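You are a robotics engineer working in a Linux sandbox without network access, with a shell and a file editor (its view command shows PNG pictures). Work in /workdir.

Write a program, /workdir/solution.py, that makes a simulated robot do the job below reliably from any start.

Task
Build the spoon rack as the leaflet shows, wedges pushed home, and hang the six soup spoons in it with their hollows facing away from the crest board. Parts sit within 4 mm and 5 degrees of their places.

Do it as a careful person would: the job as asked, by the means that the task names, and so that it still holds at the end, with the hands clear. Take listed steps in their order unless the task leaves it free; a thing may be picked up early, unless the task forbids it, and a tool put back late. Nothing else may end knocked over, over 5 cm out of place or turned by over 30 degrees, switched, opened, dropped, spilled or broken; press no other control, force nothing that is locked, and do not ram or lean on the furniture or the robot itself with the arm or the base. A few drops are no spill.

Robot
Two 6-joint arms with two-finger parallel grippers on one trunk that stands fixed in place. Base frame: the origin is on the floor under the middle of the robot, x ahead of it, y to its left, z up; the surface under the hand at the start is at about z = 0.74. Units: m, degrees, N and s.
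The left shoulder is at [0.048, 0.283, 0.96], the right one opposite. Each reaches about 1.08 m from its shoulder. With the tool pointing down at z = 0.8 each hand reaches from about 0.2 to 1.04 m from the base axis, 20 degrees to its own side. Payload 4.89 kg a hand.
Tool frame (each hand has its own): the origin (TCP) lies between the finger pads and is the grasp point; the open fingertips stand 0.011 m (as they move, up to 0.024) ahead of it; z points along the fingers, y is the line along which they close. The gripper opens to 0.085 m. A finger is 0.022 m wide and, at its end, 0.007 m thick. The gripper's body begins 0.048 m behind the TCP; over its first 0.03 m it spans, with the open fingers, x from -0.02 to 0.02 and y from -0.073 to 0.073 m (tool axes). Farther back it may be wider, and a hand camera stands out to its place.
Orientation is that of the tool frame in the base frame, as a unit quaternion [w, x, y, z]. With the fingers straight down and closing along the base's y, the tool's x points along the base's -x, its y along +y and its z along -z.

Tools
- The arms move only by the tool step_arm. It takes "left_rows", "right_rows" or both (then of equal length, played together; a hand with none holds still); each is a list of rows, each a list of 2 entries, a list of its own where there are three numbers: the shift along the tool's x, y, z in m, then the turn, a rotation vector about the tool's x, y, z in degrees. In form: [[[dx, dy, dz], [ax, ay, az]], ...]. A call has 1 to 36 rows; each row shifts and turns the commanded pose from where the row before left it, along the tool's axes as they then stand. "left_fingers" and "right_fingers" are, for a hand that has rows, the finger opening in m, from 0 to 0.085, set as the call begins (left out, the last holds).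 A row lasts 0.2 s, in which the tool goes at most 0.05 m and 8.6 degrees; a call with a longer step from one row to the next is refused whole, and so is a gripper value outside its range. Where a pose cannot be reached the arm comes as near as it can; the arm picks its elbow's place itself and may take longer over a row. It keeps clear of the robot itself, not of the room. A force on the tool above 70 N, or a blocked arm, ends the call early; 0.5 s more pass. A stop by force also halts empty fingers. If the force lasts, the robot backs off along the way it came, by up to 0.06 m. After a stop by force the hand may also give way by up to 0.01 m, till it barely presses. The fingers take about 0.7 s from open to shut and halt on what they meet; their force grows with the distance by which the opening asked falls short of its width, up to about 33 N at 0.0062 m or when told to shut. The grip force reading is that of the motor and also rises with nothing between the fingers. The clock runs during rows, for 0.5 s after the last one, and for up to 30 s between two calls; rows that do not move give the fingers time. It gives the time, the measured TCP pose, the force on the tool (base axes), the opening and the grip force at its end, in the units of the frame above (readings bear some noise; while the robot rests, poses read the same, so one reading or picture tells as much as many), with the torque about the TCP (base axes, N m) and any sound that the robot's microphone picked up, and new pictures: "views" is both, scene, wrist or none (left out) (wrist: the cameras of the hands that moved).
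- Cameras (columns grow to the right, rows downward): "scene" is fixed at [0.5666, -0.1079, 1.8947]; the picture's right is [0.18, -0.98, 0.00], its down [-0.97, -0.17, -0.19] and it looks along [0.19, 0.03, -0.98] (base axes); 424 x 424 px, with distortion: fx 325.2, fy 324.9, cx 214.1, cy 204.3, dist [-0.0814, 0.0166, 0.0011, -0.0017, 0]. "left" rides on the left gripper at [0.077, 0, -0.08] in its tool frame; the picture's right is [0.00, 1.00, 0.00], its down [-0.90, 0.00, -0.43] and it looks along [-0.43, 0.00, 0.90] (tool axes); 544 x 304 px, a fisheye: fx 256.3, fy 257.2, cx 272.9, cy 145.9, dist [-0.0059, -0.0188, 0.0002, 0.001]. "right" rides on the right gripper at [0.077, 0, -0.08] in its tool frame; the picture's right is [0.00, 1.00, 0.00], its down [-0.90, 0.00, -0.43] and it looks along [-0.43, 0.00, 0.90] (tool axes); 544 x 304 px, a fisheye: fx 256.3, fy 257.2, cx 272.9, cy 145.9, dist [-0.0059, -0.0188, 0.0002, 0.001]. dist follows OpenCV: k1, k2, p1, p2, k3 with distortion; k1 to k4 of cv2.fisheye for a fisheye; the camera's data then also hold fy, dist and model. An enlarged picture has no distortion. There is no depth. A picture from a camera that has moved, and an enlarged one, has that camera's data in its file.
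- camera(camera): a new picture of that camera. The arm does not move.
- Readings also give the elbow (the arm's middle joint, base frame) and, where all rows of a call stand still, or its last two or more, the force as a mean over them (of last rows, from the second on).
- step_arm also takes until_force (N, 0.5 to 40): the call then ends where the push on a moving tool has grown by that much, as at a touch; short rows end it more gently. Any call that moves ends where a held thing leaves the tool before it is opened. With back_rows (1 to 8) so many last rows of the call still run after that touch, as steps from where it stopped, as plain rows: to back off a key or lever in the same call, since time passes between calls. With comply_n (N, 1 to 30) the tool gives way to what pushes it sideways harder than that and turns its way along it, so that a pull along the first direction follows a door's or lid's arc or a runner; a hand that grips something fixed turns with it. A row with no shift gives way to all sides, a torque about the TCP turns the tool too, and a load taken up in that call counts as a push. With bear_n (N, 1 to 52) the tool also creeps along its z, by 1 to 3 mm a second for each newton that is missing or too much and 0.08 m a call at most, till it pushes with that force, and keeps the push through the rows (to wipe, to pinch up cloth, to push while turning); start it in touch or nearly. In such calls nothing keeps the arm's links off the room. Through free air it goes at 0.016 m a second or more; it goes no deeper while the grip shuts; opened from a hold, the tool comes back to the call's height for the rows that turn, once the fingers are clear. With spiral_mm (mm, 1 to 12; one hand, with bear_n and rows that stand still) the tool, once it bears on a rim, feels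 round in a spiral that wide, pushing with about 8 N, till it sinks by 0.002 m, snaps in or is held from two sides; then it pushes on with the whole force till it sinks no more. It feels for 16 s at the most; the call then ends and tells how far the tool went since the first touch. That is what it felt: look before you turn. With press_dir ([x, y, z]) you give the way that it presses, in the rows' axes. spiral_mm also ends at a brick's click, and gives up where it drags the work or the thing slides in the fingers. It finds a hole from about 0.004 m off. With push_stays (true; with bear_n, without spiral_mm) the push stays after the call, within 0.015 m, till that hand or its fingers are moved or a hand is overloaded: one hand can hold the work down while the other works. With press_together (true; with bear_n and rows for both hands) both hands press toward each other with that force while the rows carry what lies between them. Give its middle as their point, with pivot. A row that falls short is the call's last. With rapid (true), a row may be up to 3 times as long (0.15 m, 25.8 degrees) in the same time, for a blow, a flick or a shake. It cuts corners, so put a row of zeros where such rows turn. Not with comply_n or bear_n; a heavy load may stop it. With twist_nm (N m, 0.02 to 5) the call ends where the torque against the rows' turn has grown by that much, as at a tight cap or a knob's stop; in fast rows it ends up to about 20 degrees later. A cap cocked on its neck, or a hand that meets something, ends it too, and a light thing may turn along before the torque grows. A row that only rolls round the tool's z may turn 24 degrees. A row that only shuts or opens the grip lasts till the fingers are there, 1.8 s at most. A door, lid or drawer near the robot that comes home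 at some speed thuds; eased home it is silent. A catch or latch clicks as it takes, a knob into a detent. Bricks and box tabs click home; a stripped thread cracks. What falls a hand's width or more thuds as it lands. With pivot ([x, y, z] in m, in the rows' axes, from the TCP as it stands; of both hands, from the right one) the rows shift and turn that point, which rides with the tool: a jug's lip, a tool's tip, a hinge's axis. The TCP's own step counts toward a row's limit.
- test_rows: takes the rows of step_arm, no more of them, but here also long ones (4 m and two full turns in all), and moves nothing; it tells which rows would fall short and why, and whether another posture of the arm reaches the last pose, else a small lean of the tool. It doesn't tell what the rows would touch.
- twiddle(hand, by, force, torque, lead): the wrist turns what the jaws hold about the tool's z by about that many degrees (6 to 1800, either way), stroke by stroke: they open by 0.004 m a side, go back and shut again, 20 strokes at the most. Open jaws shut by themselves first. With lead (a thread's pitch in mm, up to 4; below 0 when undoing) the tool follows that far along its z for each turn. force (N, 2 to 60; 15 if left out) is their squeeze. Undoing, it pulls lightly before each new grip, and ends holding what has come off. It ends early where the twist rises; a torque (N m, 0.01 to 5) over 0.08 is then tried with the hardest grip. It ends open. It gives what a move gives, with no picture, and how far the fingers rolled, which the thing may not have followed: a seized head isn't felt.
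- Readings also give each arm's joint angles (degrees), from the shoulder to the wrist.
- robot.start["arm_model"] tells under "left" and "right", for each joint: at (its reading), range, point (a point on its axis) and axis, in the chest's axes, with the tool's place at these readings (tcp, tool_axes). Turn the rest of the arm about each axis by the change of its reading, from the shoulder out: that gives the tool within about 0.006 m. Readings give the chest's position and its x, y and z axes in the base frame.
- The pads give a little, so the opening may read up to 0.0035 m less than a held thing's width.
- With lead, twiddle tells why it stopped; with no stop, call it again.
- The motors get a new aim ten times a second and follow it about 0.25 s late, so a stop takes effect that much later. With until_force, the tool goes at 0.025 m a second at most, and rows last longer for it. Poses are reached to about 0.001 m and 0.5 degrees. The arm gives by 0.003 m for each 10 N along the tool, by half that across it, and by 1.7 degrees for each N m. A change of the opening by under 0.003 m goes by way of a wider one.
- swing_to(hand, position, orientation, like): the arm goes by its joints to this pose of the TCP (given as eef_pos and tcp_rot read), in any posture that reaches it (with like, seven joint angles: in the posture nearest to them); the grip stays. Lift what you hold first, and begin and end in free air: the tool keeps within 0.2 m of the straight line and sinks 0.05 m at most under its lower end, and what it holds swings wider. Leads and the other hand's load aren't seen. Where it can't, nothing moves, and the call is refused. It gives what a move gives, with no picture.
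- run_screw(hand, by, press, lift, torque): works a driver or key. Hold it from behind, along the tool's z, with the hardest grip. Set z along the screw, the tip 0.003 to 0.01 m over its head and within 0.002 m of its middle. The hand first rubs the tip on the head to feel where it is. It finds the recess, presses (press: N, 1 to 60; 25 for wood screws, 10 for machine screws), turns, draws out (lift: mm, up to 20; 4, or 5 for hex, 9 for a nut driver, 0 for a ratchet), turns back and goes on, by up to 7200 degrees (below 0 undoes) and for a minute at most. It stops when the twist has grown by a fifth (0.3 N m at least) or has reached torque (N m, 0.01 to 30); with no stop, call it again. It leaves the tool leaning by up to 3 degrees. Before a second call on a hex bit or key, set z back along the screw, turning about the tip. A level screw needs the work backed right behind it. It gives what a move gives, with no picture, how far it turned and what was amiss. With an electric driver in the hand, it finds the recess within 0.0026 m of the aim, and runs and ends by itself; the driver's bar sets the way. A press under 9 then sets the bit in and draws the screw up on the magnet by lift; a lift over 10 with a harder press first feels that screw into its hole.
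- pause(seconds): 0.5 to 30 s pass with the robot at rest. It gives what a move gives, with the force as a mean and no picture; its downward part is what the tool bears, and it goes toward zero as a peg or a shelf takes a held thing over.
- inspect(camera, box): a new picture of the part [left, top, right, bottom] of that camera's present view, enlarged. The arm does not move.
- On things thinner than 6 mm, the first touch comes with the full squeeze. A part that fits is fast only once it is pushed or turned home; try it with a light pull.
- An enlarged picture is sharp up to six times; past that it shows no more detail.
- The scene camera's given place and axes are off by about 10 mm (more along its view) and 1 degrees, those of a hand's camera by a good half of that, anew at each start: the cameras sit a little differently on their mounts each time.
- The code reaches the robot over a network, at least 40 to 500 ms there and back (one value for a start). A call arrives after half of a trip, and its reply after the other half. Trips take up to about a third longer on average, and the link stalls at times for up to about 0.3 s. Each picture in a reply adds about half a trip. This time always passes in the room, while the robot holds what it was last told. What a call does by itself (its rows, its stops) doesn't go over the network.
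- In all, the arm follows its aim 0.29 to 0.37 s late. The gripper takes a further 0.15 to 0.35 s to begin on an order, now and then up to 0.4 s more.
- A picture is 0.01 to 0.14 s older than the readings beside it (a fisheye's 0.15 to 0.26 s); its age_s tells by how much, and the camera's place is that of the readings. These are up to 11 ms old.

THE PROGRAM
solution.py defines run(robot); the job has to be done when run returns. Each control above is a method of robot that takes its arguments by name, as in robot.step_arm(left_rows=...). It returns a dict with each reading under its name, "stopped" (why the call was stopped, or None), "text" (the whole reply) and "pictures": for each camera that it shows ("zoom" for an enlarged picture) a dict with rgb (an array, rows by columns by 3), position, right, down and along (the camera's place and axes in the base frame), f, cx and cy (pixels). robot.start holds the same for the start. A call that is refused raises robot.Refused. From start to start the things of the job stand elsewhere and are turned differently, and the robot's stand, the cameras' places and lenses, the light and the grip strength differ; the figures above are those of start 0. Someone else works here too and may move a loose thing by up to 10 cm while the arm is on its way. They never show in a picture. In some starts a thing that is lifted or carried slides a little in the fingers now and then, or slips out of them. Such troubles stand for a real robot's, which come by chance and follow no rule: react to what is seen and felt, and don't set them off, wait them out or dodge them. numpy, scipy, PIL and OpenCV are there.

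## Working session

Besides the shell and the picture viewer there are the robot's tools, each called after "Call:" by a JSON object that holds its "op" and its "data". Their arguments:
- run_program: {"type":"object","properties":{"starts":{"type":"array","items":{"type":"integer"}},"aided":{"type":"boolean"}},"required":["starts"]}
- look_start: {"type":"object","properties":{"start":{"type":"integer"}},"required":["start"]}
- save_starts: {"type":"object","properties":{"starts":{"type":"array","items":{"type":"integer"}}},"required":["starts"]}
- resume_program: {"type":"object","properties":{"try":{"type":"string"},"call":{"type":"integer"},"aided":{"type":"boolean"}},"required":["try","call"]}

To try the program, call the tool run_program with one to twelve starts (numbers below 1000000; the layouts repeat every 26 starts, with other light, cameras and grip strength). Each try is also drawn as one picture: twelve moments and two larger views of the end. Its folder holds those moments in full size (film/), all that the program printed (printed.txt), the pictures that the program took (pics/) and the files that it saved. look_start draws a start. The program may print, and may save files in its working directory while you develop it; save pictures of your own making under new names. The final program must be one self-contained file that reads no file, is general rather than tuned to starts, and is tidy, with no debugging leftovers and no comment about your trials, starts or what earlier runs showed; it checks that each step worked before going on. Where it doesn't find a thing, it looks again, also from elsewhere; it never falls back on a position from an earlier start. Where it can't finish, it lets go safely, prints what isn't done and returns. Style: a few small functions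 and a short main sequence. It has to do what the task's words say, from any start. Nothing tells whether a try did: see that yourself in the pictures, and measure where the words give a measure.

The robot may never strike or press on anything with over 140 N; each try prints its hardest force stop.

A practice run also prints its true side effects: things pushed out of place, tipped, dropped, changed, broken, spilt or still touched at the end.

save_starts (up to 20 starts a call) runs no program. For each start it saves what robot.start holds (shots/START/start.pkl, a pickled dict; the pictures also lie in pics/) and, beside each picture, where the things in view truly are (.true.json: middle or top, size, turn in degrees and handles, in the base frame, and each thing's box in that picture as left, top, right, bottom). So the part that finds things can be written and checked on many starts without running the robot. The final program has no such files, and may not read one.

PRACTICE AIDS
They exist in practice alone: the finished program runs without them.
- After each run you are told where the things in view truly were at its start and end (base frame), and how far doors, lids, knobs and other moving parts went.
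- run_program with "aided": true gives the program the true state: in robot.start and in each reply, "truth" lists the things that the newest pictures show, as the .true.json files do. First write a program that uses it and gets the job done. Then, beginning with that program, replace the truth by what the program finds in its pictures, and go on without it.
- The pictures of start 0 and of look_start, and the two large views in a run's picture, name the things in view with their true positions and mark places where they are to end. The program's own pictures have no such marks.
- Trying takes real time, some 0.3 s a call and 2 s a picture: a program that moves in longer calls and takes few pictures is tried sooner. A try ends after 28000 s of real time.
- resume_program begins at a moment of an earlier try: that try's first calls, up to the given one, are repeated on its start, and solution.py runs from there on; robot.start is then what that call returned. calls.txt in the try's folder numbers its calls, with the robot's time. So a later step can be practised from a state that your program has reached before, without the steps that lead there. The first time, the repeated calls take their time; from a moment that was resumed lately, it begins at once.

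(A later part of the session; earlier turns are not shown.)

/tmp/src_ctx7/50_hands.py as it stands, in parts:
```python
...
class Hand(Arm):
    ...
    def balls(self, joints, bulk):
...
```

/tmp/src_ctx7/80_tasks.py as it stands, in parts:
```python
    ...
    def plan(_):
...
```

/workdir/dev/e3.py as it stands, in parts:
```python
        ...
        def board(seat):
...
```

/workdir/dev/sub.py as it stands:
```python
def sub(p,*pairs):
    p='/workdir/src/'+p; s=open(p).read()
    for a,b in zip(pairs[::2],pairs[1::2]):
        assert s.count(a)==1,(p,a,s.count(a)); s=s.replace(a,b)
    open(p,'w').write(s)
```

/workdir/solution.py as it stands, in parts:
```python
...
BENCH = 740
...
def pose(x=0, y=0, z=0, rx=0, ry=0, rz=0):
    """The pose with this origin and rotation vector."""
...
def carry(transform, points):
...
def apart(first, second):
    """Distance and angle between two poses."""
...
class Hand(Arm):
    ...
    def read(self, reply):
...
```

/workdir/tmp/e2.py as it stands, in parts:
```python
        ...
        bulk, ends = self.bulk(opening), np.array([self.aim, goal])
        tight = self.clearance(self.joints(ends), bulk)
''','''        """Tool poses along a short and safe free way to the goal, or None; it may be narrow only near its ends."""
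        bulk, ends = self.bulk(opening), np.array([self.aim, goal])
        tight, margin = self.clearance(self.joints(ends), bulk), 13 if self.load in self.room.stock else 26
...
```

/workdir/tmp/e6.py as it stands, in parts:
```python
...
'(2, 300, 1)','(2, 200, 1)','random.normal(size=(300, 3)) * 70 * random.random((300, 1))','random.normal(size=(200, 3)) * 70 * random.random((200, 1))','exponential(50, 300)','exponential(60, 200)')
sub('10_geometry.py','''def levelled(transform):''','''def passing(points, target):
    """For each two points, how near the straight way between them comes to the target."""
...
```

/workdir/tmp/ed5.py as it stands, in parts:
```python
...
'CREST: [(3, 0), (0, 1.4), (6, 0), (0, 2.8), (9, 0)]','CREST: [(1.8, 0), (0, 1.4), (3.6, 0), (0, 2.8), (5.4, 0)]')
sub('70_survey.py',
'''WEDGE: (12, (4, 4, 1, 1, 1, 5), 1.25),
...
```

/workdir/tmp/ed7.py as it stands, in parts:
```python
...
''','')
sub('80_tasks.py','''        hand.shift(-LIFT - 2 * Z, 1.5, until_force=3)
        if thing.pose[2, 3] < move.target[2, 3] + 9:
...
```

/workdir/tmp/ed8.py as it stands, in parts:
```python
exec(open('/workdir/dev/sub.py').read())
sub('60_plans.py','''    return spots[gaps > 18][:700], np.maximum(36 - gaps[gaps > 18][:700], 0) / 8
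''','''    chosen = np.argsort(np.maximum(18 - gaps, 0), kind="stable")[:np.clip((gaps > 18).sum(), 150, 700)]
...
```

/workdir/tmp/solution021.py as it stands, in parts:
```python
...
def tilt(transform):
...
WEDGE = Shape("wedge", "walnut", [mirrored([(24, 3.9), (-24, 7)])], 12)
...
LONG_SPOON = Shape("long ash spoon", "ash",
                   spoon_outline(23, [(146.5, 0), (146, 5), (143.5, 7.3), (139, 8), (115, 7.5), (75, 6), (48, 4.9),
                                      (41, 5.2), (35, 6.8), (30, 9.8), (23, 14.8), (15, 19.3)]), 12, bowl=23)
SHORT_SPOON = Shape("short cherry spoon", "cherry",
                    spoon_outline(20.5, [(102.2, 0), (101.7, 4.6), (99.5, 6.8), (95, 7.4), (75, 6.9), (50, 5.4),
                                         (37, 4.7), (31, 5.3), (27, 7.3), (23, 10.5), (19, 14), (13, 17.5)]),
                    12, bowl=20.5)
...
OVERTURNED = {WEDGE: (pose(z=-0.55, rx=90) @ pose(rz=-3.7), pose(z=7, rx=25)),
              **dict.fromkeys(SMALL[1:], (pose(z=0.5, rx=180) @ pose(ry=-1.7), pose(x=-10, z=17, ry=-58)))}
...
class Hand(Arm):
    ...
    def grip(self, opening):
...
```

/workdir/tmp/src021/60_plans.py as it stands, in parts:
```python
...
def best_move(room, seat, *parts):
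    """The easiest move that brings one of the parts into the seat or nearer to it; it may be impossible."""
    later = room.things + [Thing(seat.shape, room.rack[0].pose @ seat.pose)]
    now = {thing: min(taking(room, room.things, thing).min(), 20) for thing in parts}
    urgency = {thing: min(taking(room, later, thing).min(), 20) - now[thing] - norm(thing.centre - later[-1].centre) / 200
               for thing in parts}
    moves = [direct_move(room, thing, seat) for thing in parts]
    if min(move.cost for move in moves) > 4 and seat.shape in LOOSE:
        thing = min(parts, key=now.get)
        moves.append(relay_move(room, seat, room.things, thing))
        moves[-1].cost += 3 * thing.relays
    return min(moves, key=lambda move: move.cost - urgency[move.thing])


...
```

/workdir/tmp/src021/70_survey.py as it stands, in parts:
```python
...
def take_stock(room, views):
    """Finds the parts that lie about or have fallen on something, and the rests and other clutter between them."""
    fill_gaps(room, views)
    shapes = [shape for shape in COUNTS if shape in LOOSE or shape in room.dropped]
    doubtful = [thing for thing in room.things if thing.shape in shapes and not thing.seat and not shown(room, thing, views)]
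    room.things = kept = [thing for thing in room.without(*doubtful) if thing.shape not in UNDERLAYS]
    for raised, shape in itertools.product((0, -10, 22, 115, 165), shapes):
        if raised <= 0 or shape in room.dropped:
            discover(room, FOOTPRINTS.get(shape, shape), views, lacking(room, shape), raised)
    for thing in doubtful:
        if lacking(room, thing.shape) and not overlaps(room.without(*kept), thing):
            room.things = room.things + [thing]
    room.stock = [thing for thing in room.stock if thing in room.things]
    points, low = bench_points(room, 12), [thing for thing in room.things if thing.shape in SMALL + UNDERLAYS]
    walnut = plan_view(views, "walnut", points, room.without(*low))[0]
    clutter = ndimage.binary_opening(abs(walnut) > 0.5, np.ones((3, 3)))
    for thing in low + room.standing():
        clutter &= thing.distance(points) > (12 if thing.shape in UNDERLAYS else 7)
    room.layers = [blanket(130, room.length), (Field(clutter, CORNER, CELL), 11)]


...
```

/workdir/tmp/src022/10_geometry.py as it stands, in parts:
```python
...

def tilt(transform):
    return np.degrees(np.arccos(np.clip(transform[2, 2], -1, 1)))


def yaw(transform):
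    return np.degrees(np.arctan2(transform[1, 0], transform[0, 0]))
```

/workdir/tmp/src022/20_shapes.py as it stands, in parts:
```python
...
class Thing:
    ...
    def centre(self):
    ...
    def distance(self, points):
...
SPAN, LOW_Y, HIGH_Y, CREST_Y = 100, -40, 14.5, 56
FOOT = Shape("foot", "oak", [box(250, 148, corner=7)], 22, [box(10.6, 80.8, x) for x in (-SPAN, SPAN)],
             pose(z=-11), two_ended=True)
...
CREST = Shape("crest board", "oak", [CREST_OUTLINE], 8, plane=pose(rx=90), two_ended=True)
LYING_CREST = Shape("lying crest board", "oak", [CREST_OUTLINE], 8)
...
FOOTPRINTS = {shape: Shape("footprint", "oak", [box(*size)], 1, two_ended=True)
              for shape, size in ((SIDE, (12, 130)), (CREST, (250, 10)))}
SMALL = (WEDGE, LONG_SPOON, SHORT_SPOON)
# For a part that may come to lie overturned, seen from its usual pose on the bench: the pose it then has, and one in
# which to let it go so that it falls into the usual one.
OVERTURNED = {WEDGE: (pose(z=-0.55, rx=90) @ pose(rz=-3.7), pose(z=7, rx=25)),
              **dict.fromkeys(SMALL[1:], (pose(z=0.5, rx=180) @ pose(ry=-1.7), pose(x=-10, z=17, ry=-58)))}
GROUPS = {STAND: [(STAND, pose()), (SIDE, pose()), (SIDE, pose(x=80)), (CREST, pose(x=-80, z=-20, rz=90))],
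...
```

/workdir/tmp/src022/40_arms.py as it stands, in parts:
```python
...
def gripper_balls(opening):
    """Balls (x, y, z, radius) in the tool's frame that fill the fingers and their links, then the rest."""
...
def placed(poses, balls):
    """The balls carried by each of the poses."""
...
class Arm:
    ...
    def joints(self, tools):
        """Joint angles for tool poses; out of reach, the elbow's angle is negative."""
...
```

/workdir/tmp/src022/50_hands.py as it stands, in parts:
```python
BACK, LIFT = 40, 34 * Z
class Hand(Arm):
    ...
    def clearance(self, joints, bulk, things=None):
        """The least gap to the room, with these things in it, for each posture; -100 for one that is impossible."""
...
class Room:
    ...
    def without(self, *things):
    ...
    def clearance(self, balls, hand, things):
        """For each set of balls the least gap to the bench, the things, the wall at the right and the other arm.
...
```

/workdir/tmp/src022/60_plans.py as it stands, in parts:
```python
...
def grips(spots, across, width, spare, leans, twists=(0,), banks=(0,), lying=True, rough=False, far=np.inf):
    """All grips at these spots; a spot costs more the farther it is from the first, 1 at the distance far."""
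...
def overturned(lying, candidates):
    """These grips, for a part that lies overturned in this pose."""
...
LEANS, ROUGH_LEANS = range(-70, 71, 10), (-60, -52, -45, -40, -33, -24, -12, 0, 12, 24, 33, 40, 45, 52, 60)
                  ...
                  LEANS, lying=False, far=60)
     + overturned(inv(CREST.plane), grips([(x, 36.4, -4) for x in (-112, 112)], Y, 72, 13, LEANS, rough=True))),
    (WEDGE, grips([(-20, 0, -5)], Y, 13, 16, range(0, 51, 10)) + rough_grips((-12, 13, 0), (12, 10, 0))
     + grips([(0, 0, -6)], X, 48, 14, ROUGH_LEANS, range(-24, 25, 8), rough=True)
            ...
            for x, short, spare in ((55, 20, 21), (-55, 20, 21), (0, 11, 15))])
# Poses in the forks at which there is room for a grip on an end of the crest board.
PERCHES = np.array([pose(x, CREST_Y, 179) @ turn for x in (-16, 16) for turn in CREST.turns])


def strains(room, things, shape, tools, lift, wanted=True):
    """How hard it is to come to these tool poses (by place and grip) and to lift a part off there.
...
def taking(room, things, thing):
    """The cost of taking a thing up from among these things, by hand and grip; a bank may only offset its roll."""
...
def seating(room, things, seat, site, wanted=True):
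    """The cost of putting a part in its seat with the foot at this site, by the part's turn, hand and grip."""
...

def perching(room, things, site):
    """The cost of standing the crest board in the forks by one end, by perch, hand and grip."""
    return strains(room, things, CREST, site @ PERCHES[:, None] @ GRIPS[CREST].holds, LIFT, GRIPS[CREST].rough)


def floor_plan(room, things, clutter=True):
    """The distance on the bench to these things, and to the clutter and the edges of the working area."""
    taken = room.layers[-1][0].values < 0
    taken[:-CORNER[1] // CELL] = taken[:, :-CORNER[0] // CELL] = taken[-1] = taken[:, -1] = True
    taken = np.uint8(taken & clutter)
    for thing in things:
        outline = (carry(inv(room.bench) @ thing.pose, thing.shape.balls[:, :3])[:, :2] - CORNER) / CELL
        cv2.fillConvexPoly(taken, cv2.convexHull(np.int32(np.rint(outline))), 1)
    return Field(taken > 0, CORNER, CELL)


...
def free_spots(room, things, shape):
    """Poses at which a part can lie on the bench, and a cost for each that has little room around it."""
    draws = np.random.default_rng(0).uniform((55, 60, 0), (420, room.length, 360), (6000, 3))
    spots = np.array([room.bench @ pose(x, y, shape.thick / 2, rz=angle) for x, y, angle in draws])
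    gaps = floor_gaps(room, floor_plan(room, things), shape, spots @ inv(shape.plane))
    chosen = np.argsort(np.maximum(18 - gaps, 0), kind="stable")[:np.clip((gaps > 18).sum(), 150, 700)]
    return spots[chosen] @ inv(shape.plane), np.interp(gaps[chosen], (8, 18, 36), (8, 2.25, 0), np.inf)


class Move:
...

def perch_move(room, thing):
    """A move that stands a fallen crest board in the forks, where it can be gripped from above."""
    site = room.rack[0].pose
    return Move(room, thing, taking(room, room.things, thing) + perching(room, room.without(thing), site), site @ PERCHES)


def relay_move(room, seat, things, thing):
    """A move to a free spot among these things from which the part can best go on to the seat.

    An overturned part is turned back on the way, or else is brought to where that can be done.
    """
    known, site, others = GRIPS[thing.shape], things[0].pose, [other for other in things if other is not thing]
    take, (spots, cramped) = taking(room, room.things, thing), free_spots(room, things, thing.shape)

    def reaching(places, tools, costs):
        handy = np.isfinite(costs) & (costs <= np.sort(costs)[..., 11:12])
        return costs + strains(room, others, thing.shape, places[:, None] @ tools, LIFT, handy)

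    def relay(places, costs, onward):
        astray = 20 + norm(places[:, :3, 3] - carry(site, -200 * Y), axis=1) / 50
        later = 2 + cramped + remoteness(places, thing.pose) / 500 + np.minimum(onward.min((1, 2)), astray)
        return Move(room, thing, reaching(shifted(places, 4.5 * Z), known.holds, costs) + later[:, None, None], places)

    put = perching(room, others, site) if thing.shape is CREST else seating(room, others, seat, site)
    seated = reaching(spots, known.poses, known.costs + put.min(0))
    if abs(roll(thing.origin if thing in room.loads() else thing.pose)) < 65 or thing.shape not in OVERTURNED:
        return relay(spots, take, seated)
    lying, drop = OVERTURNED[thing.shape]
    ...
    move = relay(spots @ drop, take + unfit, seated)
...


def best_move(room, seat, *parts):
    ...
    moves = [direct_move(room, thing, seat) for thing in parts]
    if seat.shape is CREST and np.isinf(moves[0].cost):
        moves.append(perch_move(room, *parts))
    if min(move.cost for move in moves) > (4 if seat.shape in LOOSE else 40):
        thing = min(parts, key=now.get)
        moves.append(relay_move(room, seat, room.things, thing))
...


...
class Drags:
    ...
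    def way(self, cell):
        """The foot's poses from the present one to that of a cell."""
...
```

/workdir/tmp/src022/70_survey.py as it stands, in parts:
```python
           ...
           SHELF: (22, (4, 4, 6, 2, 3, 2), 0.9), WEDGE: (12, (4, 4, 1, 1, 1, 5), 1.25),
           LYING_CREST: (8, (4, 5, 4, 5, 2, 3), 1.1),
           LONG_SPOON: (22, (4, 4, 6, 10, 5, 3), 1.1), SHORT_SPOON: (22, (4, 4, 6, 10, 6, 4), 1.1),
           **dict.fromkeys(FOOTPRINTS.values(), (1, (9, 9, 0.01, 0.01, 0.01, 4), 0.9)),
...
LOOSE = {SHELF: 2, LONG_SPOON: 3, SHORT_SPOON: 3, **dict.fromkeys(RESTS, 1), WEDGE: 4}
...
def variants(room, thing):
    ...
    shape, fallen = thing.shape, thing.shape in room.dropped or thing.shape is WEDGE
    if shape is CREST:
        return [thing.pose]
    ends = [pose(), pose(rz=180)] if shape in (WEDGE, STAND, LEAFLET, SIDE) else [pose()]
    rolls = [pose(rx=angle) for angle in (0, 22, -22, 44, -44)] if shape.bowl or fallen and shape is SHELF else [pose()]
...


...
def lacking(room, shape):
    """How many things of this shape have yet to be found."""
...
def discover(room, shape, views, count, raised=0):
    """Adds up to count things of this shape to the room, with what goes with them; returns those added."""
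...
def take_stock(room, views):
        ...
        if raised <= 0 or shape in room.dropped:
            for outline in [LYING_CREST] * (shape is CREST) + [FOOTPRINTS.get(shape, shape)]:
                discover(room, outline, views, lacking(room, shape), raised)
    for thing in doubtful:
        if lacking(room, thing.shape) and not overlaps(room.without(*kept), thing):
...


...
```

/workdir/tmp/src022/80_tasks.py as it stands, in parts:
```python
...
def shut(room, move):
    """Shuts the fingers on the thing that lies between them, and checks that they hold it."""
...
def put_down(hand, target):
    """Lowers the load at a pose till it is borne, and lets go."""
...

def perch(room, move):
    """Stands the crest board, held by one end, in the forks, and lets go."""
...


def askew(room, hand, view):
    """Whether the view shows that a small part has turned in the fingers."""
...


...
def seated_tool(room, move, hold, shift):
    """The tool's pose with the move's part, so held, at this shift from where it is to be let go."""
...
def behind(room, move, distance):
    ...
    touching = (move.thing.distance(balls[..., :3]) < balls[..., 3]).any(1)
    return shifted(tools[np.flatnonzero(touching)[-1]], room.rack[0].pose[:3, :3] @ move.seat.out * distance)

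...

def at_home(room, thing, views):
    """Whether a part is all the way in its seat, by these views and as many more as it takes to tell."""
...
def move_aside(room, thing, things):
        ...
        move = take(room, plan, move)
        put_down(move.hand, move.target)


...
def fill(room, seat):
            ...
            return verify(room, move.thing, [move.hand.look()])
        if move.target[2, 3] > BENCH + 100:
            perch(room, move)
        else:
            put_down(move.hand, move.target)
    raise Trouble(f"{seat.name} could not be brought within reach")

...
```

```bash
cd /workdir; ls runs/021_start81 | head -20; grep -n -E "^ *46[6-9]" runs/021_start81/calls.txt | cut -c1-300; grep -B12 -m1 "crest board slipped" runs/021_start81/log.txt | cut -c1-200;  grep -B12 -m1 "crest board slipped" runs/019_start41/log.txt | cut -c1-200
```

```text
calls.txt
film
film.png
log.pkl
log.txt
pics
printed.txt
room.pkl
room_review292.pkl
room_review488.pkl
room_review516.pkl
room_review548.pkl
solution.py
466:466 1115.0 s step_arm
467:467 1117.1 s step_arm
468:468 1148.8 s step_arm
469:469 1150.7 s step_arm
   fit crest board [117] sup 0.80 seen 73 [ 0.7 -0.4 -0.   0.1  0.1 -0.1] TRUE-belief [-1.3  0.2  0.6] yaw -0.3 tilt 0/0 
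     l #461 t1108 n7  {'until_force': 5} at [792.8 338.9 827.6] err [-0.7  0.3  0. ] 0.4 F [ 0.1  0.  -0.7] w32.2   
     l #462 t1109 n1  {'until_force': 5} at [794.  338.9 827.7] err [-0.6  0.6  0.3] 0.4 F [-0.3  0.5 -0.6] w32.2   
     l #463 t1111 n5  {'until_force': 5} at [803.8 335.9 817.6] err [-1.2  0.4 -0.8] 0.4 F [-0.3 -0.4 -0.1] w32.2   
     l #464 t1112 n1  {'until_force': 5} at [805.9 336.  819. ] err [-0.2  0.7 -0.2] 0.4 F [ 0.   0.5 -0.3] w32.2   
     l #465 t1114 n1  {'until_force': 5} at [804.7 336.  817.9] err [-0.6  0.9 -0.9] 0.2 F [0.  0.2 0.2] w32.2   
     l #466 t1115 n1 open 0.0  at [804.8 336.1 818.1] err [-0.5  1.  -0.7] 0.2 F [-0.1 -0.6  0.4] w7.7   
     l #467 t1117 n6   at [805.9 336.4 851.9] err [ 0.6  1.3 -0.9] 0.3 F [-1.  -0.5 -1. ] w7.7   
 - insert  #467 cpu94
     carry z [87, 102, 103, 95, 92, 92, 94, 103, 138, 265, 341, 298]
     l #469 t1151 n1 open 32.0  at [ 946.    72.5 1091.4] err [-0.2 -0.3  0.1] 0.0 F [ 0.4  0.5 -0.6] w32.0   
     l #469 t1151 n36  {'until_force': 2.5} at [ 946.    72.5 1091.4] err [-0.2 -0.3  0.1] 0.0 F [ 0.4  0.5 -0.6] w32.0   
!! TROUBLE the crest board slipped out of the left hand
   fit crest board [112, 113] sup 0.91 seen 343 [-0.  -0.1 -0.5 -0.1  0.1  0. ] TRUE-belief [0.3 0.4 0.5] yaw 0.3 tilt 0/0 
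 - grasp crest board left w8 at[-30   0  41] lean50 tw0 bank0 cam[-1.  0.] cost 1.3 to seat #380 cpu324
     l #381 t1097 n33 open 32.0  at [774.8 361.5 828. ] err [ 0.1  0.  -0.3] 0.1 F [-0.4  0.   0.4] w32.2   
   fit crest board [114] sup 0.86 seen 80 [ 1.8 -0.5 -0.2 -0.  -0.  -0.4] TRUE-belief [-1.4  1.   0.7] yaw 0.7 tilt 0/0 
     l #383 t1101 n7  {'until_force': 5} at [794.2 361.1 811.2] err [ 0.2  0.8 -0.9] 0.0 F [-0.3  0.  -0.1] w32.2   
     l #384 t1103 n5  {'until_force': 5} at [804.6 360.6 802.6] err [-0.1  0.6 -0.5] 0.0 F [-0.1  0.6 -0.3] w32.2   
     l #385 t1104 n1 open 0.0  at [804.7 360.8 802.6] err [-0.   0.8 -0.5] 0.0 F [ 0.5 -0.3 -0.9] w8.0   
     l #386 t1106 n6   at [805.1 360.8 836.1] err [ 0.4  0.8 -1. ] 0.1 F [-0.6 -0.5 -0.6] w8.0   
 - insert  #386 cpu325
     carry z [86, 91, 94, 103, 99, 108, 117, 124, 148, 268, 336, 297]
     l #388 t1129 n1 open 32.0  at [974.7 123.4 892.3] err [-0.1 -0.1  0.4] 0.2 F [ 0.   0.  -0.6] w31.8   
     l #388 t1129 n36  {'until_force': 2.5} at [974.7 123.4 892.3] err [-0.1 -0.1  0.4] 0.2 F [ 0.   0.  -0.6] w31.8   
!! TROUBLE the crest board slipped out of the left hand
```

```bash
cd /workdir; export OMP_NUM_THREADS=1 OPENBLAS_NUM_THREADS=1
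cp tmp/src021/20_shapes.py src/20_shapes.py
cat > tmp/ed9.py <<'E'
exec(open('/workdir/dev/sub.py').read())
def cut(f,a,b):
    s=open('/workdir/src/'+f).read(); sub(f,s[s.index(a):s.index(b,s.index(a))],'')
cut('60_plans.py','def perch_move','def relay_move')
cut('60_plans.py','def perching','def floor_plan')
cut('80_tasks.py','def perch(','def askew')
sub('60_plans.py','''# Poses in the forks at which there is room for a grip on an end of the crest board.
PERCHES = np.array([pose(x, CREST_Y, 179) @ turn for x in (-16, 16) for turn in CREST.turns])
''','',
'''    put = perching(room, others, site) if thing.shape is CREST else seating(room, others, seat, site)
    seated = reaching(spots, known.poses, known.costs + put.min(0))
''','''    seated = reaching(spots, known.poses, known.costs + seating(room, others, seat, site).min(0))
''',
'''    if seat.shape is CREST and np.isinf(moves[0].cost):
        moves.append(perch_move(room, *parts))
    if min(move.cost for move in moves) > (4 if seat.shape in LOOSE else 40):
''','''    if min(move.cost for move in moves) > 4 and seat.shape in LOOSE:
''',
'spots @ inv(shape.plane))','spots)','spots[chosen] @ inv(shape.plane)','spots[chosen]',
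'''
     + overturned(inv(CREST.plane), grips([(x, 36.4, -4) for x in (-112, 112)], Y, 72, 13, LEANS, rough=True))),''','),')
sub('80_tasks.py','''        if move.target[2, 3] > BENCH + 100:
            perch(room, move)
        else:
            put_down(move.hand, move.target)
''','''        put_down(move.hand, move.target)
''')
sub('70_survey.py','''           LYING_CREST: (8, (4, 5, 4, 5, 2, 3), 1.1),
''','','''    if shape is CREST:
        return [thing.pose]
''','','''            for outline in [LYING_CREST] * (shape is CREST) + [FOOTPRINTS.get(shape, shape)]:
                discover(room, outline, views, lacking(room, shape), raised)
''','''            discover(room, FOOTPRINTS.get(shape, shape), views, lacking(room, shape), raised)
''')
E
python3 tmp/ed9.py; diff -r tmp/src021 src | cut -c1-170; dev/build.sh; python3 -m pyflakes solution.py 2>&1 | head; awk 'length>125' solution.py | wc -l;  awk 'length>120' solution.py | wc -l
```

```text
diff -r tmp/src021/50_hands.py src/50_hands.py
216c216
<     things, rack lists the foot and what is built on it, and stock the stand and what came in it. misses lists the
---
>     things, rack lists the foot and what is built on it, and stock the stand and what is in it. misses lists the
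234,236d233
< 
<     def stocked(self):
<         return [thing for thing in self.stock if not thing.seat and thing not in self.loads()]
diff -r tmp/src021/60_plans.py src/60_plans.py
42,43c42,43
< def overturned(shape, candidates):
<     """These grips, for a part that lies overturned."""
---
> def overturned(lying, candidates):
>     """These grips, for a part that lies overturned in this pose."""
45c45
<         grip.pose, grip.hold = inv(OVERTURNED[shape][0]) @ [grip.pose, grip.hold]
---
>         grip.pose, grip.hold = inv(lying) @ [grip.pose, grip.hold]
79c79
<      + overturned(WEDGE, grips([(0, 0, -6)], X, 48, 14, ROUGH_LEANS, (0, -16, 16), rough=True)
---
>      + overturned(OVERTURNED[WEDGE][0], grips([(0, 0, -6)], X, 48, 14, ROUGH_LEANS, (0, -16, 16), rough=True)
83c83
<      + overturned(LONG_SPOON, rough_grips((44, 25, 0), (130, 16, 0)))),
---
>      + overturned(OVERTURNED[LONG_SPOON][0], rough_grips((44, 25, 0), (130, 16, 0)))),
86c86
<      + overturned(SHORT_SPOON, rough_grips((34, 24, 0), (88, 15, 0)))))}
---
>      + overturned(OVERTURNED[SHORT_SPOON][0], rough_grips((34, 24, 0), (88, 15, 0)))))}
92c92
<          SHELF: [(0.8, 0), (1.6, 0), (0, 1.8), (2.4, 0)], CREST: [(3, 0), (0, 1.4), (6, 0), (0, 2.8), (9, 0)],
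---
>          SHELF: [(0.8, 0), (1.6, 0), (0, 1.8), (2.4, 0)], CREST: [(1.8, 0), (0, 1.4), (3.6, 0), (0, 2.8), (5.4, 0)],
186c186,187
<     return spots[gaps > 18][:700], np.maximum(36 - gaps[gaps > 18][:700], 0) / 8
---
>     chosen = np.argsort(np.maximum(18 - gaps, 0), kind="stable")[:np.clip((gaps > 18).sum(), 150, 700)]
>     return spots[chosen], np.interp(gaps[chosen], (8, 18, 36), (8, 2.25, 0), np.inf)
210c211
<     known, others = GRIPS[thing.shape], [other for other in things if other is not thing]
---
>     known, site, others = GRIPS[thing.shape], things[0].pose, [other for other in things if other is not thing]
218c219
<         astray = 20 + norm(places[:, :3, 3] - carry(things[0].pose, -200 * Y), axis=1) / 50
---
>         astray = 20 + norm(places[:, :3, 3] - carry(site, -200 * Y), axis=1) / 50
222c223
<     seated = reaching(spots, known.poses, known.costs + seating(room, others, seat, things[0].pose).min(0))
---
>     seated = reaching(spots, known.poses, known.costs + seating(room, others, seat, site).min(0))
diff -r tmp/src021/80_tasks.py src/80_tasks.py
27c27
<         Fit(room.stocked(), views, LEVEL, room.things)
---
>         Fit(room.stock, views, LEVEL, room.things)
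30c30
<         fit = best_fit(room, [thing], views, variants(room, thing), LEVEL)
---
>         fit = best_fit(room, [thing], views, variants(room, thing), LEVEL if tilt(thing.pose) < 8 else [3] * 6)
47c47
<     """Shuts the fingers on a thing, after a last look from close by."""
---
>     """Grips a thing, after a last look from close by."""
61a62,67
>     shut(room, move)
> 
> 
> def shut(room, move):
>     """Shuts the fingers on the thing that lies between them, and checks that they hold it."""
>     hand, thing, grip, goal = move.hand, move.thing, move.grip, move.thing.pose @ move.grip.pose
71a78
>     room.stock = [other for other in room.stock if other is not thing]
109c116,117
<     thing.pose, thing.awry, thing.relays = laid(thing.shape, target), False, thing.relays + 1
---
>     thing.pose = laid(thing.shape, target) if thing.shape in LOOSE else target
>     thing.awry, thing.relays = False, thing.relays + 1
113c121
<     """Corrects a shelf's pose in the hand from a view of it."""
---
>     """Corrects the pose in the hand of a board that is held by its edges, from a view of it."""
136c144
<     if fit.seen > 30 and fit.support < 0.33:
---
>     if fit.seen * fit.support < 110 or fit.support < 0.33:
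137a146
>     if fit.seen > 30 and fit.support < 0.33:
175c184
<     if standing_out(room, move).max() < seat.depth - 3:
---
>     if standing_out(room, move).max() < seat.depth - (1 if seat.shape is SIDE else 3):
179c188
<     hand.shift(out * max(seat.depth + 12 - standing_out(room, move).min(), 8), 6)
---
>     hand.shift(out * max(seat.depth + 12 - standing_out(room, move).min() if seat.shape is not CREST else 0, 8), 6)
190,194c199,204
<     hand.shift(LIFT, 6)
<     hand.hold = inv(grip.hold) @ pose(z=-45)
<     above = seated_tool(room, move, hand.hold, aside + (seat.depth + 10) * Z)
<     hand.go(above)
<     hand.settle(above, 1)
---
>     if seat.shape is SIDE or apart(hand.tool, seated_tool(room, move, hand.hold, 0 * Z))[0] > seat.depth + 12:
>         hand.shift(LIFT, 6)
>         hand.hold = inv(grip.hold) @ pose(z=-45)
>         above = seated_tool(room, move, hand.hold, aside + (seat.depth + 10) * Z)
>         hand.go(above)
>         hand.settle(above, 1)
202,204c212
<     hand.settle(thing.pose @ grip.pose, 1)
<     hand.grip(0)
<     if abs(hand.width - grip.width) > 4:
---
>     if seat.shape is CREST and standing_out(room, move).max() < 25:
206,207c214,217
<         raise Trouble(f"the fingers lost the {thing.shape.name}")
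<     hand.adopt(thing, grip)
---
>         grasp(room, move, locate(room, thing, [hand]))
>     else:
>         hand.settle(thing.pose @ grip.pose, 1)
>         shut(room, move)
220c230
<         if seat.shape is CREST or seat.shape is SIDE and count % 6 == 0:
---
>         if seat.shape in FOOTPRINTS and count % 3 == 0:
300c310
<     for group in (room.rack, room.stocked()):
---
>     for group in (room.rack, room.stock):
1952 solution.py
python3.13: No module named pyflakes
2
22
```

```bash
cd /workdir; cat > tmp/ed10.py <<'E'
exec(open('/workdir/dev/sub.py').read())
sub('60_plans.py','def overturned(lying, candidates):','def overturned(shape, candidates):','lies overturned in this pose.','lies overturned.','inv(lying) @ [grip.pose','inv(OVERTURNED[shape][0]) @ [grip.pose',
'overturned(OVERTURNED[WEDGE][0],','overturned(WEDGE,','overturned(OVERTURNED[LONG_SPOON][0],','overturned(LONG_SPOON,','overturned(OVERTURNED[SHORT_SPOON][0],','overturned(SHORT_SPOON,')
sub('80_tasks.py','LEVEL if tilt(thing.pose) < 8 else [3] * 6)','LEVEL)','Corrects the pose in the hand of a board that is held by its edges, from a view of it.',"Corrects a shelf's pose in the hand from a view of it.")
E
python3 tmp/ed10.py; awk 'length>120 {print FILENAME":"FNR": "$0}' src/*.py | sed 's#src/##'
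```

```text
20_shapes.py:151:          Shape("rest's rails", "walnut", [box(220, 14, 0, y) for y in (-gauge / 2, gauge / 2)], 14) for gauge in (79, 109.5)}
30_vision.py:117:         score = cv2.matchTemplate(np.float32(image), np.float32(inside / inside.sum() - border / border.sum()), cv2.TM_CCORR)
30_vision.py:160:         return self.offsets[index] + 0.5 * fine, np.clip((peak - 0.12) / 0.3, 0, 1) * (peak >= np.maximum(before, after))
40_arms.py:22:     body = [(0, 0, -69, 22), (0, 0, -112, 44), (0, 0, -150, 45), (0, 0, -195, 50), (-42, 0, -94, 20), (-42, 0, -112, 20),
40_arms.py:81:         balls = [(SHOULDER + UPPER * t * upper + 138 * side, 66) for t in (0.3, 0.55, 0.8, 1)] + [(middle + 20 * side, 62)]
50_hands.py:118:         shifts[:, 2] = BENCH + 28 + random.exponential(60, 200) - placed(tools @ self.hold, self.load.shape.balls)[..., 2].min(1)
50_hands.py:122:         """How much it would matter if the load fell at these postures: from high, off the bench, on things in the plan."""
50_hands.py:133:         tight, margin = self.clearance(self.joints(ends), bulk), 13 if self.load and self.load.shape in FOOTPRINTS else 26
50_hands.py:138:             return self.clearance(joints, bulk) >= np.minimum((tight - 2 + 0.2 * np.maximum(far - 40, 0)).min(1), margin)
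50_hands.py:160:             if (lengths * (1 + caution * risks) + tolls)[way[:-1], way[1:]].sum() <= distances[0] * (1.05 + attempt / 300):
50_hands.py:258:         gaps[near] = np.minimum(gaps[near], (spatial.distance.cdist(points[near], idle[:, :3]) - idle[:, 3]).min(1) - 45)
55_views.py:5:     ways = [Z] + [heading(a) * np.cos(up) + Z * np.sin(up) for up in np.radians((72, 56, 40)) for a in range(0, 360, 30)]
60_plans.py:63:         opened, half, shut = np.swapaxes([[gripper_balls(opening) for opening in np.linspace(grip.opening, grip.width + 2, 3)]
60_plans.py:73:      + grips([(x, 0, z) for z in (-6, -2) for x in (0, -45, 45)], Y, 44, 14, range(-48, 49, 16), (0,), range(-36, 37, 12),
60_plans.py:238:     urgency = {thing: min(taking(room, later, thing).min(), 20) - now[thing] - norm(thing.centre - later[-1].centre) / 200
60_plans.py:249:     """The roomiest tool poses at which the shut fingertips touch a small part's top, and the gap at the first of them."""
70_survey.py:178:     doubtful = [thing for thing in room.things if thing.shape in shapes and not thing.seat and not shown(room, thing, views)]
80_tasks.py:8:     favour = 0.2 - 0.02 * abs(thing.centre[2] - carry(lying, thing.shape.centre)[2]) - 0.008 * apart(lying, thing.pose)[1]
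80_tasks.py:256:     tools = np.array([seated_tool(room, move, inv(move.grip.hold), far * move.seat.out - 2 * Z) for far in range(-30, 90)])
80_tasks.py:276:     spread = (4, 3, 3, 3, 6, 3) if thing.shape.bowl else (3, 1, 1, 1, 1, 2) if thing.shape is WEDGE else (2, 2, 2, 1, 1, 1)
80_tasks.py:335:     costs = np.maximum.accumulate(strains(room, room.without(foot), FOOT, way[:, None] @ known.poses, LIFT)) + known.costs
80_tasks.py:399:     """Does a step; after trouble, looks the bench over and takes the step up again, eight times at most for one part."""
```

```bash
cd /workdir; export OMP_NUM_THREADS=1 OPENBLAS_NUM_THREADS=1; cat > tmp/ed11.py <<'E'
exec(open('/workdir/dev/sub.py').read())
sub('20_shapes.py',''' for y in (-gauge / 2, gauge / 2)], 14) for gauge in (79, 109.5)}''',''' for y in (-gauge / 2, gauge / 2)], 14)
         for gauge in (79, 109.5)}''')
sub('30_vision.py','''        score = cv2.matchTemplate(np.float32(image), np.float32(inside / inside.sum() - border / border.sum()), cv2.TM_CCORR)
''','''        template = inside / inside.sum() - border / border.sum()
        score = cv2.matchTemplate(np.float32(image), np.float32(template), cv2.TM_CCORR)
''','''        return self.offsets[index] + 0.5 * fine, np.clip((peak - 0.12) / 0.3, 0, 1) * (peak >= np.maximum(before, after))
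''','''        marked = np.clip((peak - 0.12) / 0.3, 0, 1) * (peak >= np.maximum(before, after))
        return self.offsets[index] + 0.5 * fine, marked
''')
sub('40_arms.py',''' (-42, 0, -94, 20), (-42, 0, -112, 20),
            (81,''','''
            (-42, 0, -94, 20), (-42, 0, -112, 20), (81,''',''' for t in (0.3, 0.55, 0.8, 1)] + [(middle + 20 * side, 62)]
''',''' for t in (0.3, 0.55, 0.8, 1)]
        balls += [(middle + 20 * side, 62)]
''')
sub('50_hands.py','''        shifts[:, 2] = BENCH + 28 + random.exponential(60, 200) - placed(tools @ self.hold, self.load.shape.balls)[..., 2].min(1)
''','''        lowest = placed(tools @ self.hold, self.load.shape.balls)[..., 2].min(1)
        shifts[:, 2] = BENCH + 28 + random.exponential(60, 200) - lowest
''','How much it would matter if the load fell at these postures: from high, off the bench, on things in the plan.','How bad a fall of the load would be at these postures: from high, off the bench, on things in the plan.',
'''        tight, margin = self.clearance(self.joints(ends), bulk), 13 if self.load and self.load.shape in FOOTPRINTS else 26
''','''        tight = self.clearance(self.joints(ends), bulk)
        margin = 13 if self.load and self.load.shape in FOOTPRINTS else 26
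''','''            return self.clearance(joints, bulk) >= np.minimum((tight - 2 + 0.2 * np.maximum(far - 40, 0)).min(1), margin)
''','''            needed = (tight - 2 + 0.2 * np.maximum(far - 40, 0)).min(1)
            return self.clearance(joints, bulk) >= np.minimum(needed, margin)
''','''        gaps[near] = np.minimum(gaps[near], (spatial.distance.cdist(points[near], idle[:, :3]) - idle[:, 3]).min(1) - 45)
''','''        to_idle = spatial.distance.cdist(points[near], idle[:, :3]) - idle[:, 3]
        gaps[near] = np.minimum(gaps[near], to_idle.min(1) - 45)
''')
sub('55_views.py',''' for up in np.radians((72, 56, 40)) for a''','''
                  for up in np.radians((72, 56, 40)) for a''')
sub('60_plans.py','''        opened, half, shut = np.swapaxes([[gripper_balls(opening) for opening in np.linspace(grip.opening, grip.width + 2, 3)]
                                          for grip in self.each], 0, 1)
        self.bulks = np.hstack([opened, half[:, half[0, :, 3] < 4], shut[:, shut[0, :, 3] < 4]])
''','''        openings = np.transpose([np.linspace(grip.opening, grip.width + 2, 3) for grip in self.each])
        opened, *closing = np.array([[gripper_balls(opening) for opening in stage] for stage in openings])
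        self.bulks = np.hstack([opened] + [balls[:, balls[0, :, 3] < 4] for balls in closing])
''',''' range(-48, 49, 16), (0,), range(-36, 37, 12),
             rough=True, far=60)),''','''
             range(-48, 49, 16), (0,), range(-36, 37, 12), rough=True, far=60)),''',
'''    urgency = {thing: min(taking(room, later, thing).min(), 20) - now[thing] - norm(thing.centre - later[-1].centre) / 200
               for thing in parts}''','''    urgency = {thing: min(taking(room, later, thing).min(), 20) - now[thing]
               - norm(thing.centre - later[-1].centre) / 200 for thing in parts}''',
"touch a small part's top, and the gap at the first of them.","touch a small part's top, and the widest gap.")
sub('70_survey.py','''    doubtful = [thing for thing in room.things if thing.shape in shapes''','''    doubtful = [thing for thing in room.things
                if thing.shape in shapes''')
sub('80_tasks.py','''    favour = 0.2 - 0.02 * abs(thing.centre[2] - carry(lying, thing.shape.centre)[2]) - 0.008 * apart(lying, thing.pose)[1]
''','''    height = thing.centre[2] - carry(lying, thing.shape.centre)[2]
    favour = 0.2 - 0.02 * abs(height) - 0.008 * apart(lying, thing.pose)[1]
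''','''    tools = np.array([seated_tool(room, move, inv(move.grip.hold), far * move.seat.out - 2 * Z) for far in range(-30, 90)])
''','''    hold, out = inv(move.grip.hold), move.seat.out
    tools = np.array([seated_tool(room, move, hold, far * out - 2 * Z) for far in range(-30, 90)])
''','room.rack[0].pose[:3, :3] @ move.seat.out * distance)','room.rack[0].pose[:3, :3] @ out * distance)',
'''    spread = (4, 3, 3, 3, 6, 3) if thing.shape.bowl else (3, 1, 1, 1, 1, 2) if thing.shape is WEDGE else (2, 2, 2, 1, 1, 1)
''','''    spread = PLAY.get(thing.shape, (2, 2, 2, 1, 1, 1))
''','''def at_home(''','''PLAY = {WEDGE: (3, 1, 1, 1, 1, 2), **dict.fromkeys(SMALL[1:], (4, 3, 3, 3, 6, 3))}


def at_home(''',
'''    costs = np.maximum.accumulate(strains(room, room.without(foot), FOOT, way[:, None] @ known.poses, LIFT)) + known.costs
''','''    costs = known.costs + strains(room, room.without(foot), FOOT, way[:, None] @ known.poses, LIFT)
    costs = np.maximum.accumulate(costs)
''','and takes the step up again, eight times at most for one part.','and takes it up again, eight times at most for one part.')
E
python3 tmp/ed11.py; awk 'length>120 {print FILENAME":"FNR": "$0}' src/*.py | sed 's#src/##'; sed -i 's/SMALL\[1:\]/SPOONS/g' src/*.py; python3 - <<'E'
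exec(open('/workdir/dev/sub.py').read())
sub('20_shapes.py','SMALL = (WEDGE, LONG_SPOON, SHORT_SPOON)\n','SPOONS = (LONG_SPOON, SHORT_SPOON)\nSMALL = (WEDGE, *SPOONS)\n')
E
dev/build.sh; python3 - <<'E'
import re,ast
s=open('/workdir/solution.py').read(); t=ast.parse(s)
names=[n.name for n in ast.walk(t) if isinstance(n,(ast.FunctionDef,ast.ClassDef))]+[x.id for n in t.body if isinstance(n,ast.Assign) for x in ast.walk(n.targets[0]) if isinstance(x,ast.Name)]
print([n for n in names if len(re.findall(r'\b'+n+r'\b',s))<2])
E
(python3 tmp/d1.py q 3 > tmp/o1.txt 2>&1) & (python3 tmp/d1.py q 9 16 > tmp/o2.txt 2>&1); wait; cat tmp/o1.txt tmp/o2.txt
```

```text
50_hands.py:163:             if (lengths * (1 + caution * risks) + tolls)[way[:-1], way[1:]].sum() <= distances[0] * (1.05 + attempt / 300):
1969 solution.py
['tilt', '__call__']
the rack is built and the spoons hang in it
3 sim1068 cpu120 shR31> foR0> siR0 siL0 shR0 shR0 weR1 weL1 weL3> weR0 weL6> weL0 crL1 loR0 loR5> loL0 loR8> loL0 shR0 shL0 {rake [(np.float64(26.8), 'right', 25, array([16., -9.,  0.]))] 4s} shR6> shL1
the rack is built and the spoons hang in it
9 sim1003 cpu91 siR0 siL0 shR0 shR0 weL3> weR1 weL1 weL3> weR0 weL3> weL0 crL3 loR0 loR0 loR3> loL0 shR3 shR5> shL0 shR6> shR1
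the rack is built and the spoons hang in it
16 sim843 cpu67 siL0 siL0 shL0 shL0 weL1 weL2 weL3> weL0 weL5> weL0 crL0 loL0 loL0 loL0 shL0 shL1 shL4> shL1
```

```bash
cd /workdir; cat > tmp/ed12.py <<'E'
exec(open('/workdir/dev/sub.py').read())
T='''def tilt(transform):
    return np.degrees(np.arccos(np.clip(transform[2, 2], -1, 1)))


'''
sub('10_geometry.py',T,'')
sub('50_hands.py','''            if (lengths * (1 + caution * risks) + tolls)[way[:-1], way[1:]].sum() <= distances[0] * (1.05 + attempt / 300):
''','''            cost = (lengths * (1 + caution * risks) + tolls)[way[:-1], way[1:]].sum()
            if cost <= distances[0] * (1.05 + attempt / 300):
''')
for f in ('debug','load'): open('/workdir/dev/%s.py'%f,'a').write('\n'+T.strip()+'\n')
E
python3 tmp/ed12.py; dev/build.sh; grep -n "tilt(" solution.py; cp -r src tmp/src023; cp solution.py tmp/solution023.py
```

```text
1966 solution.py
```

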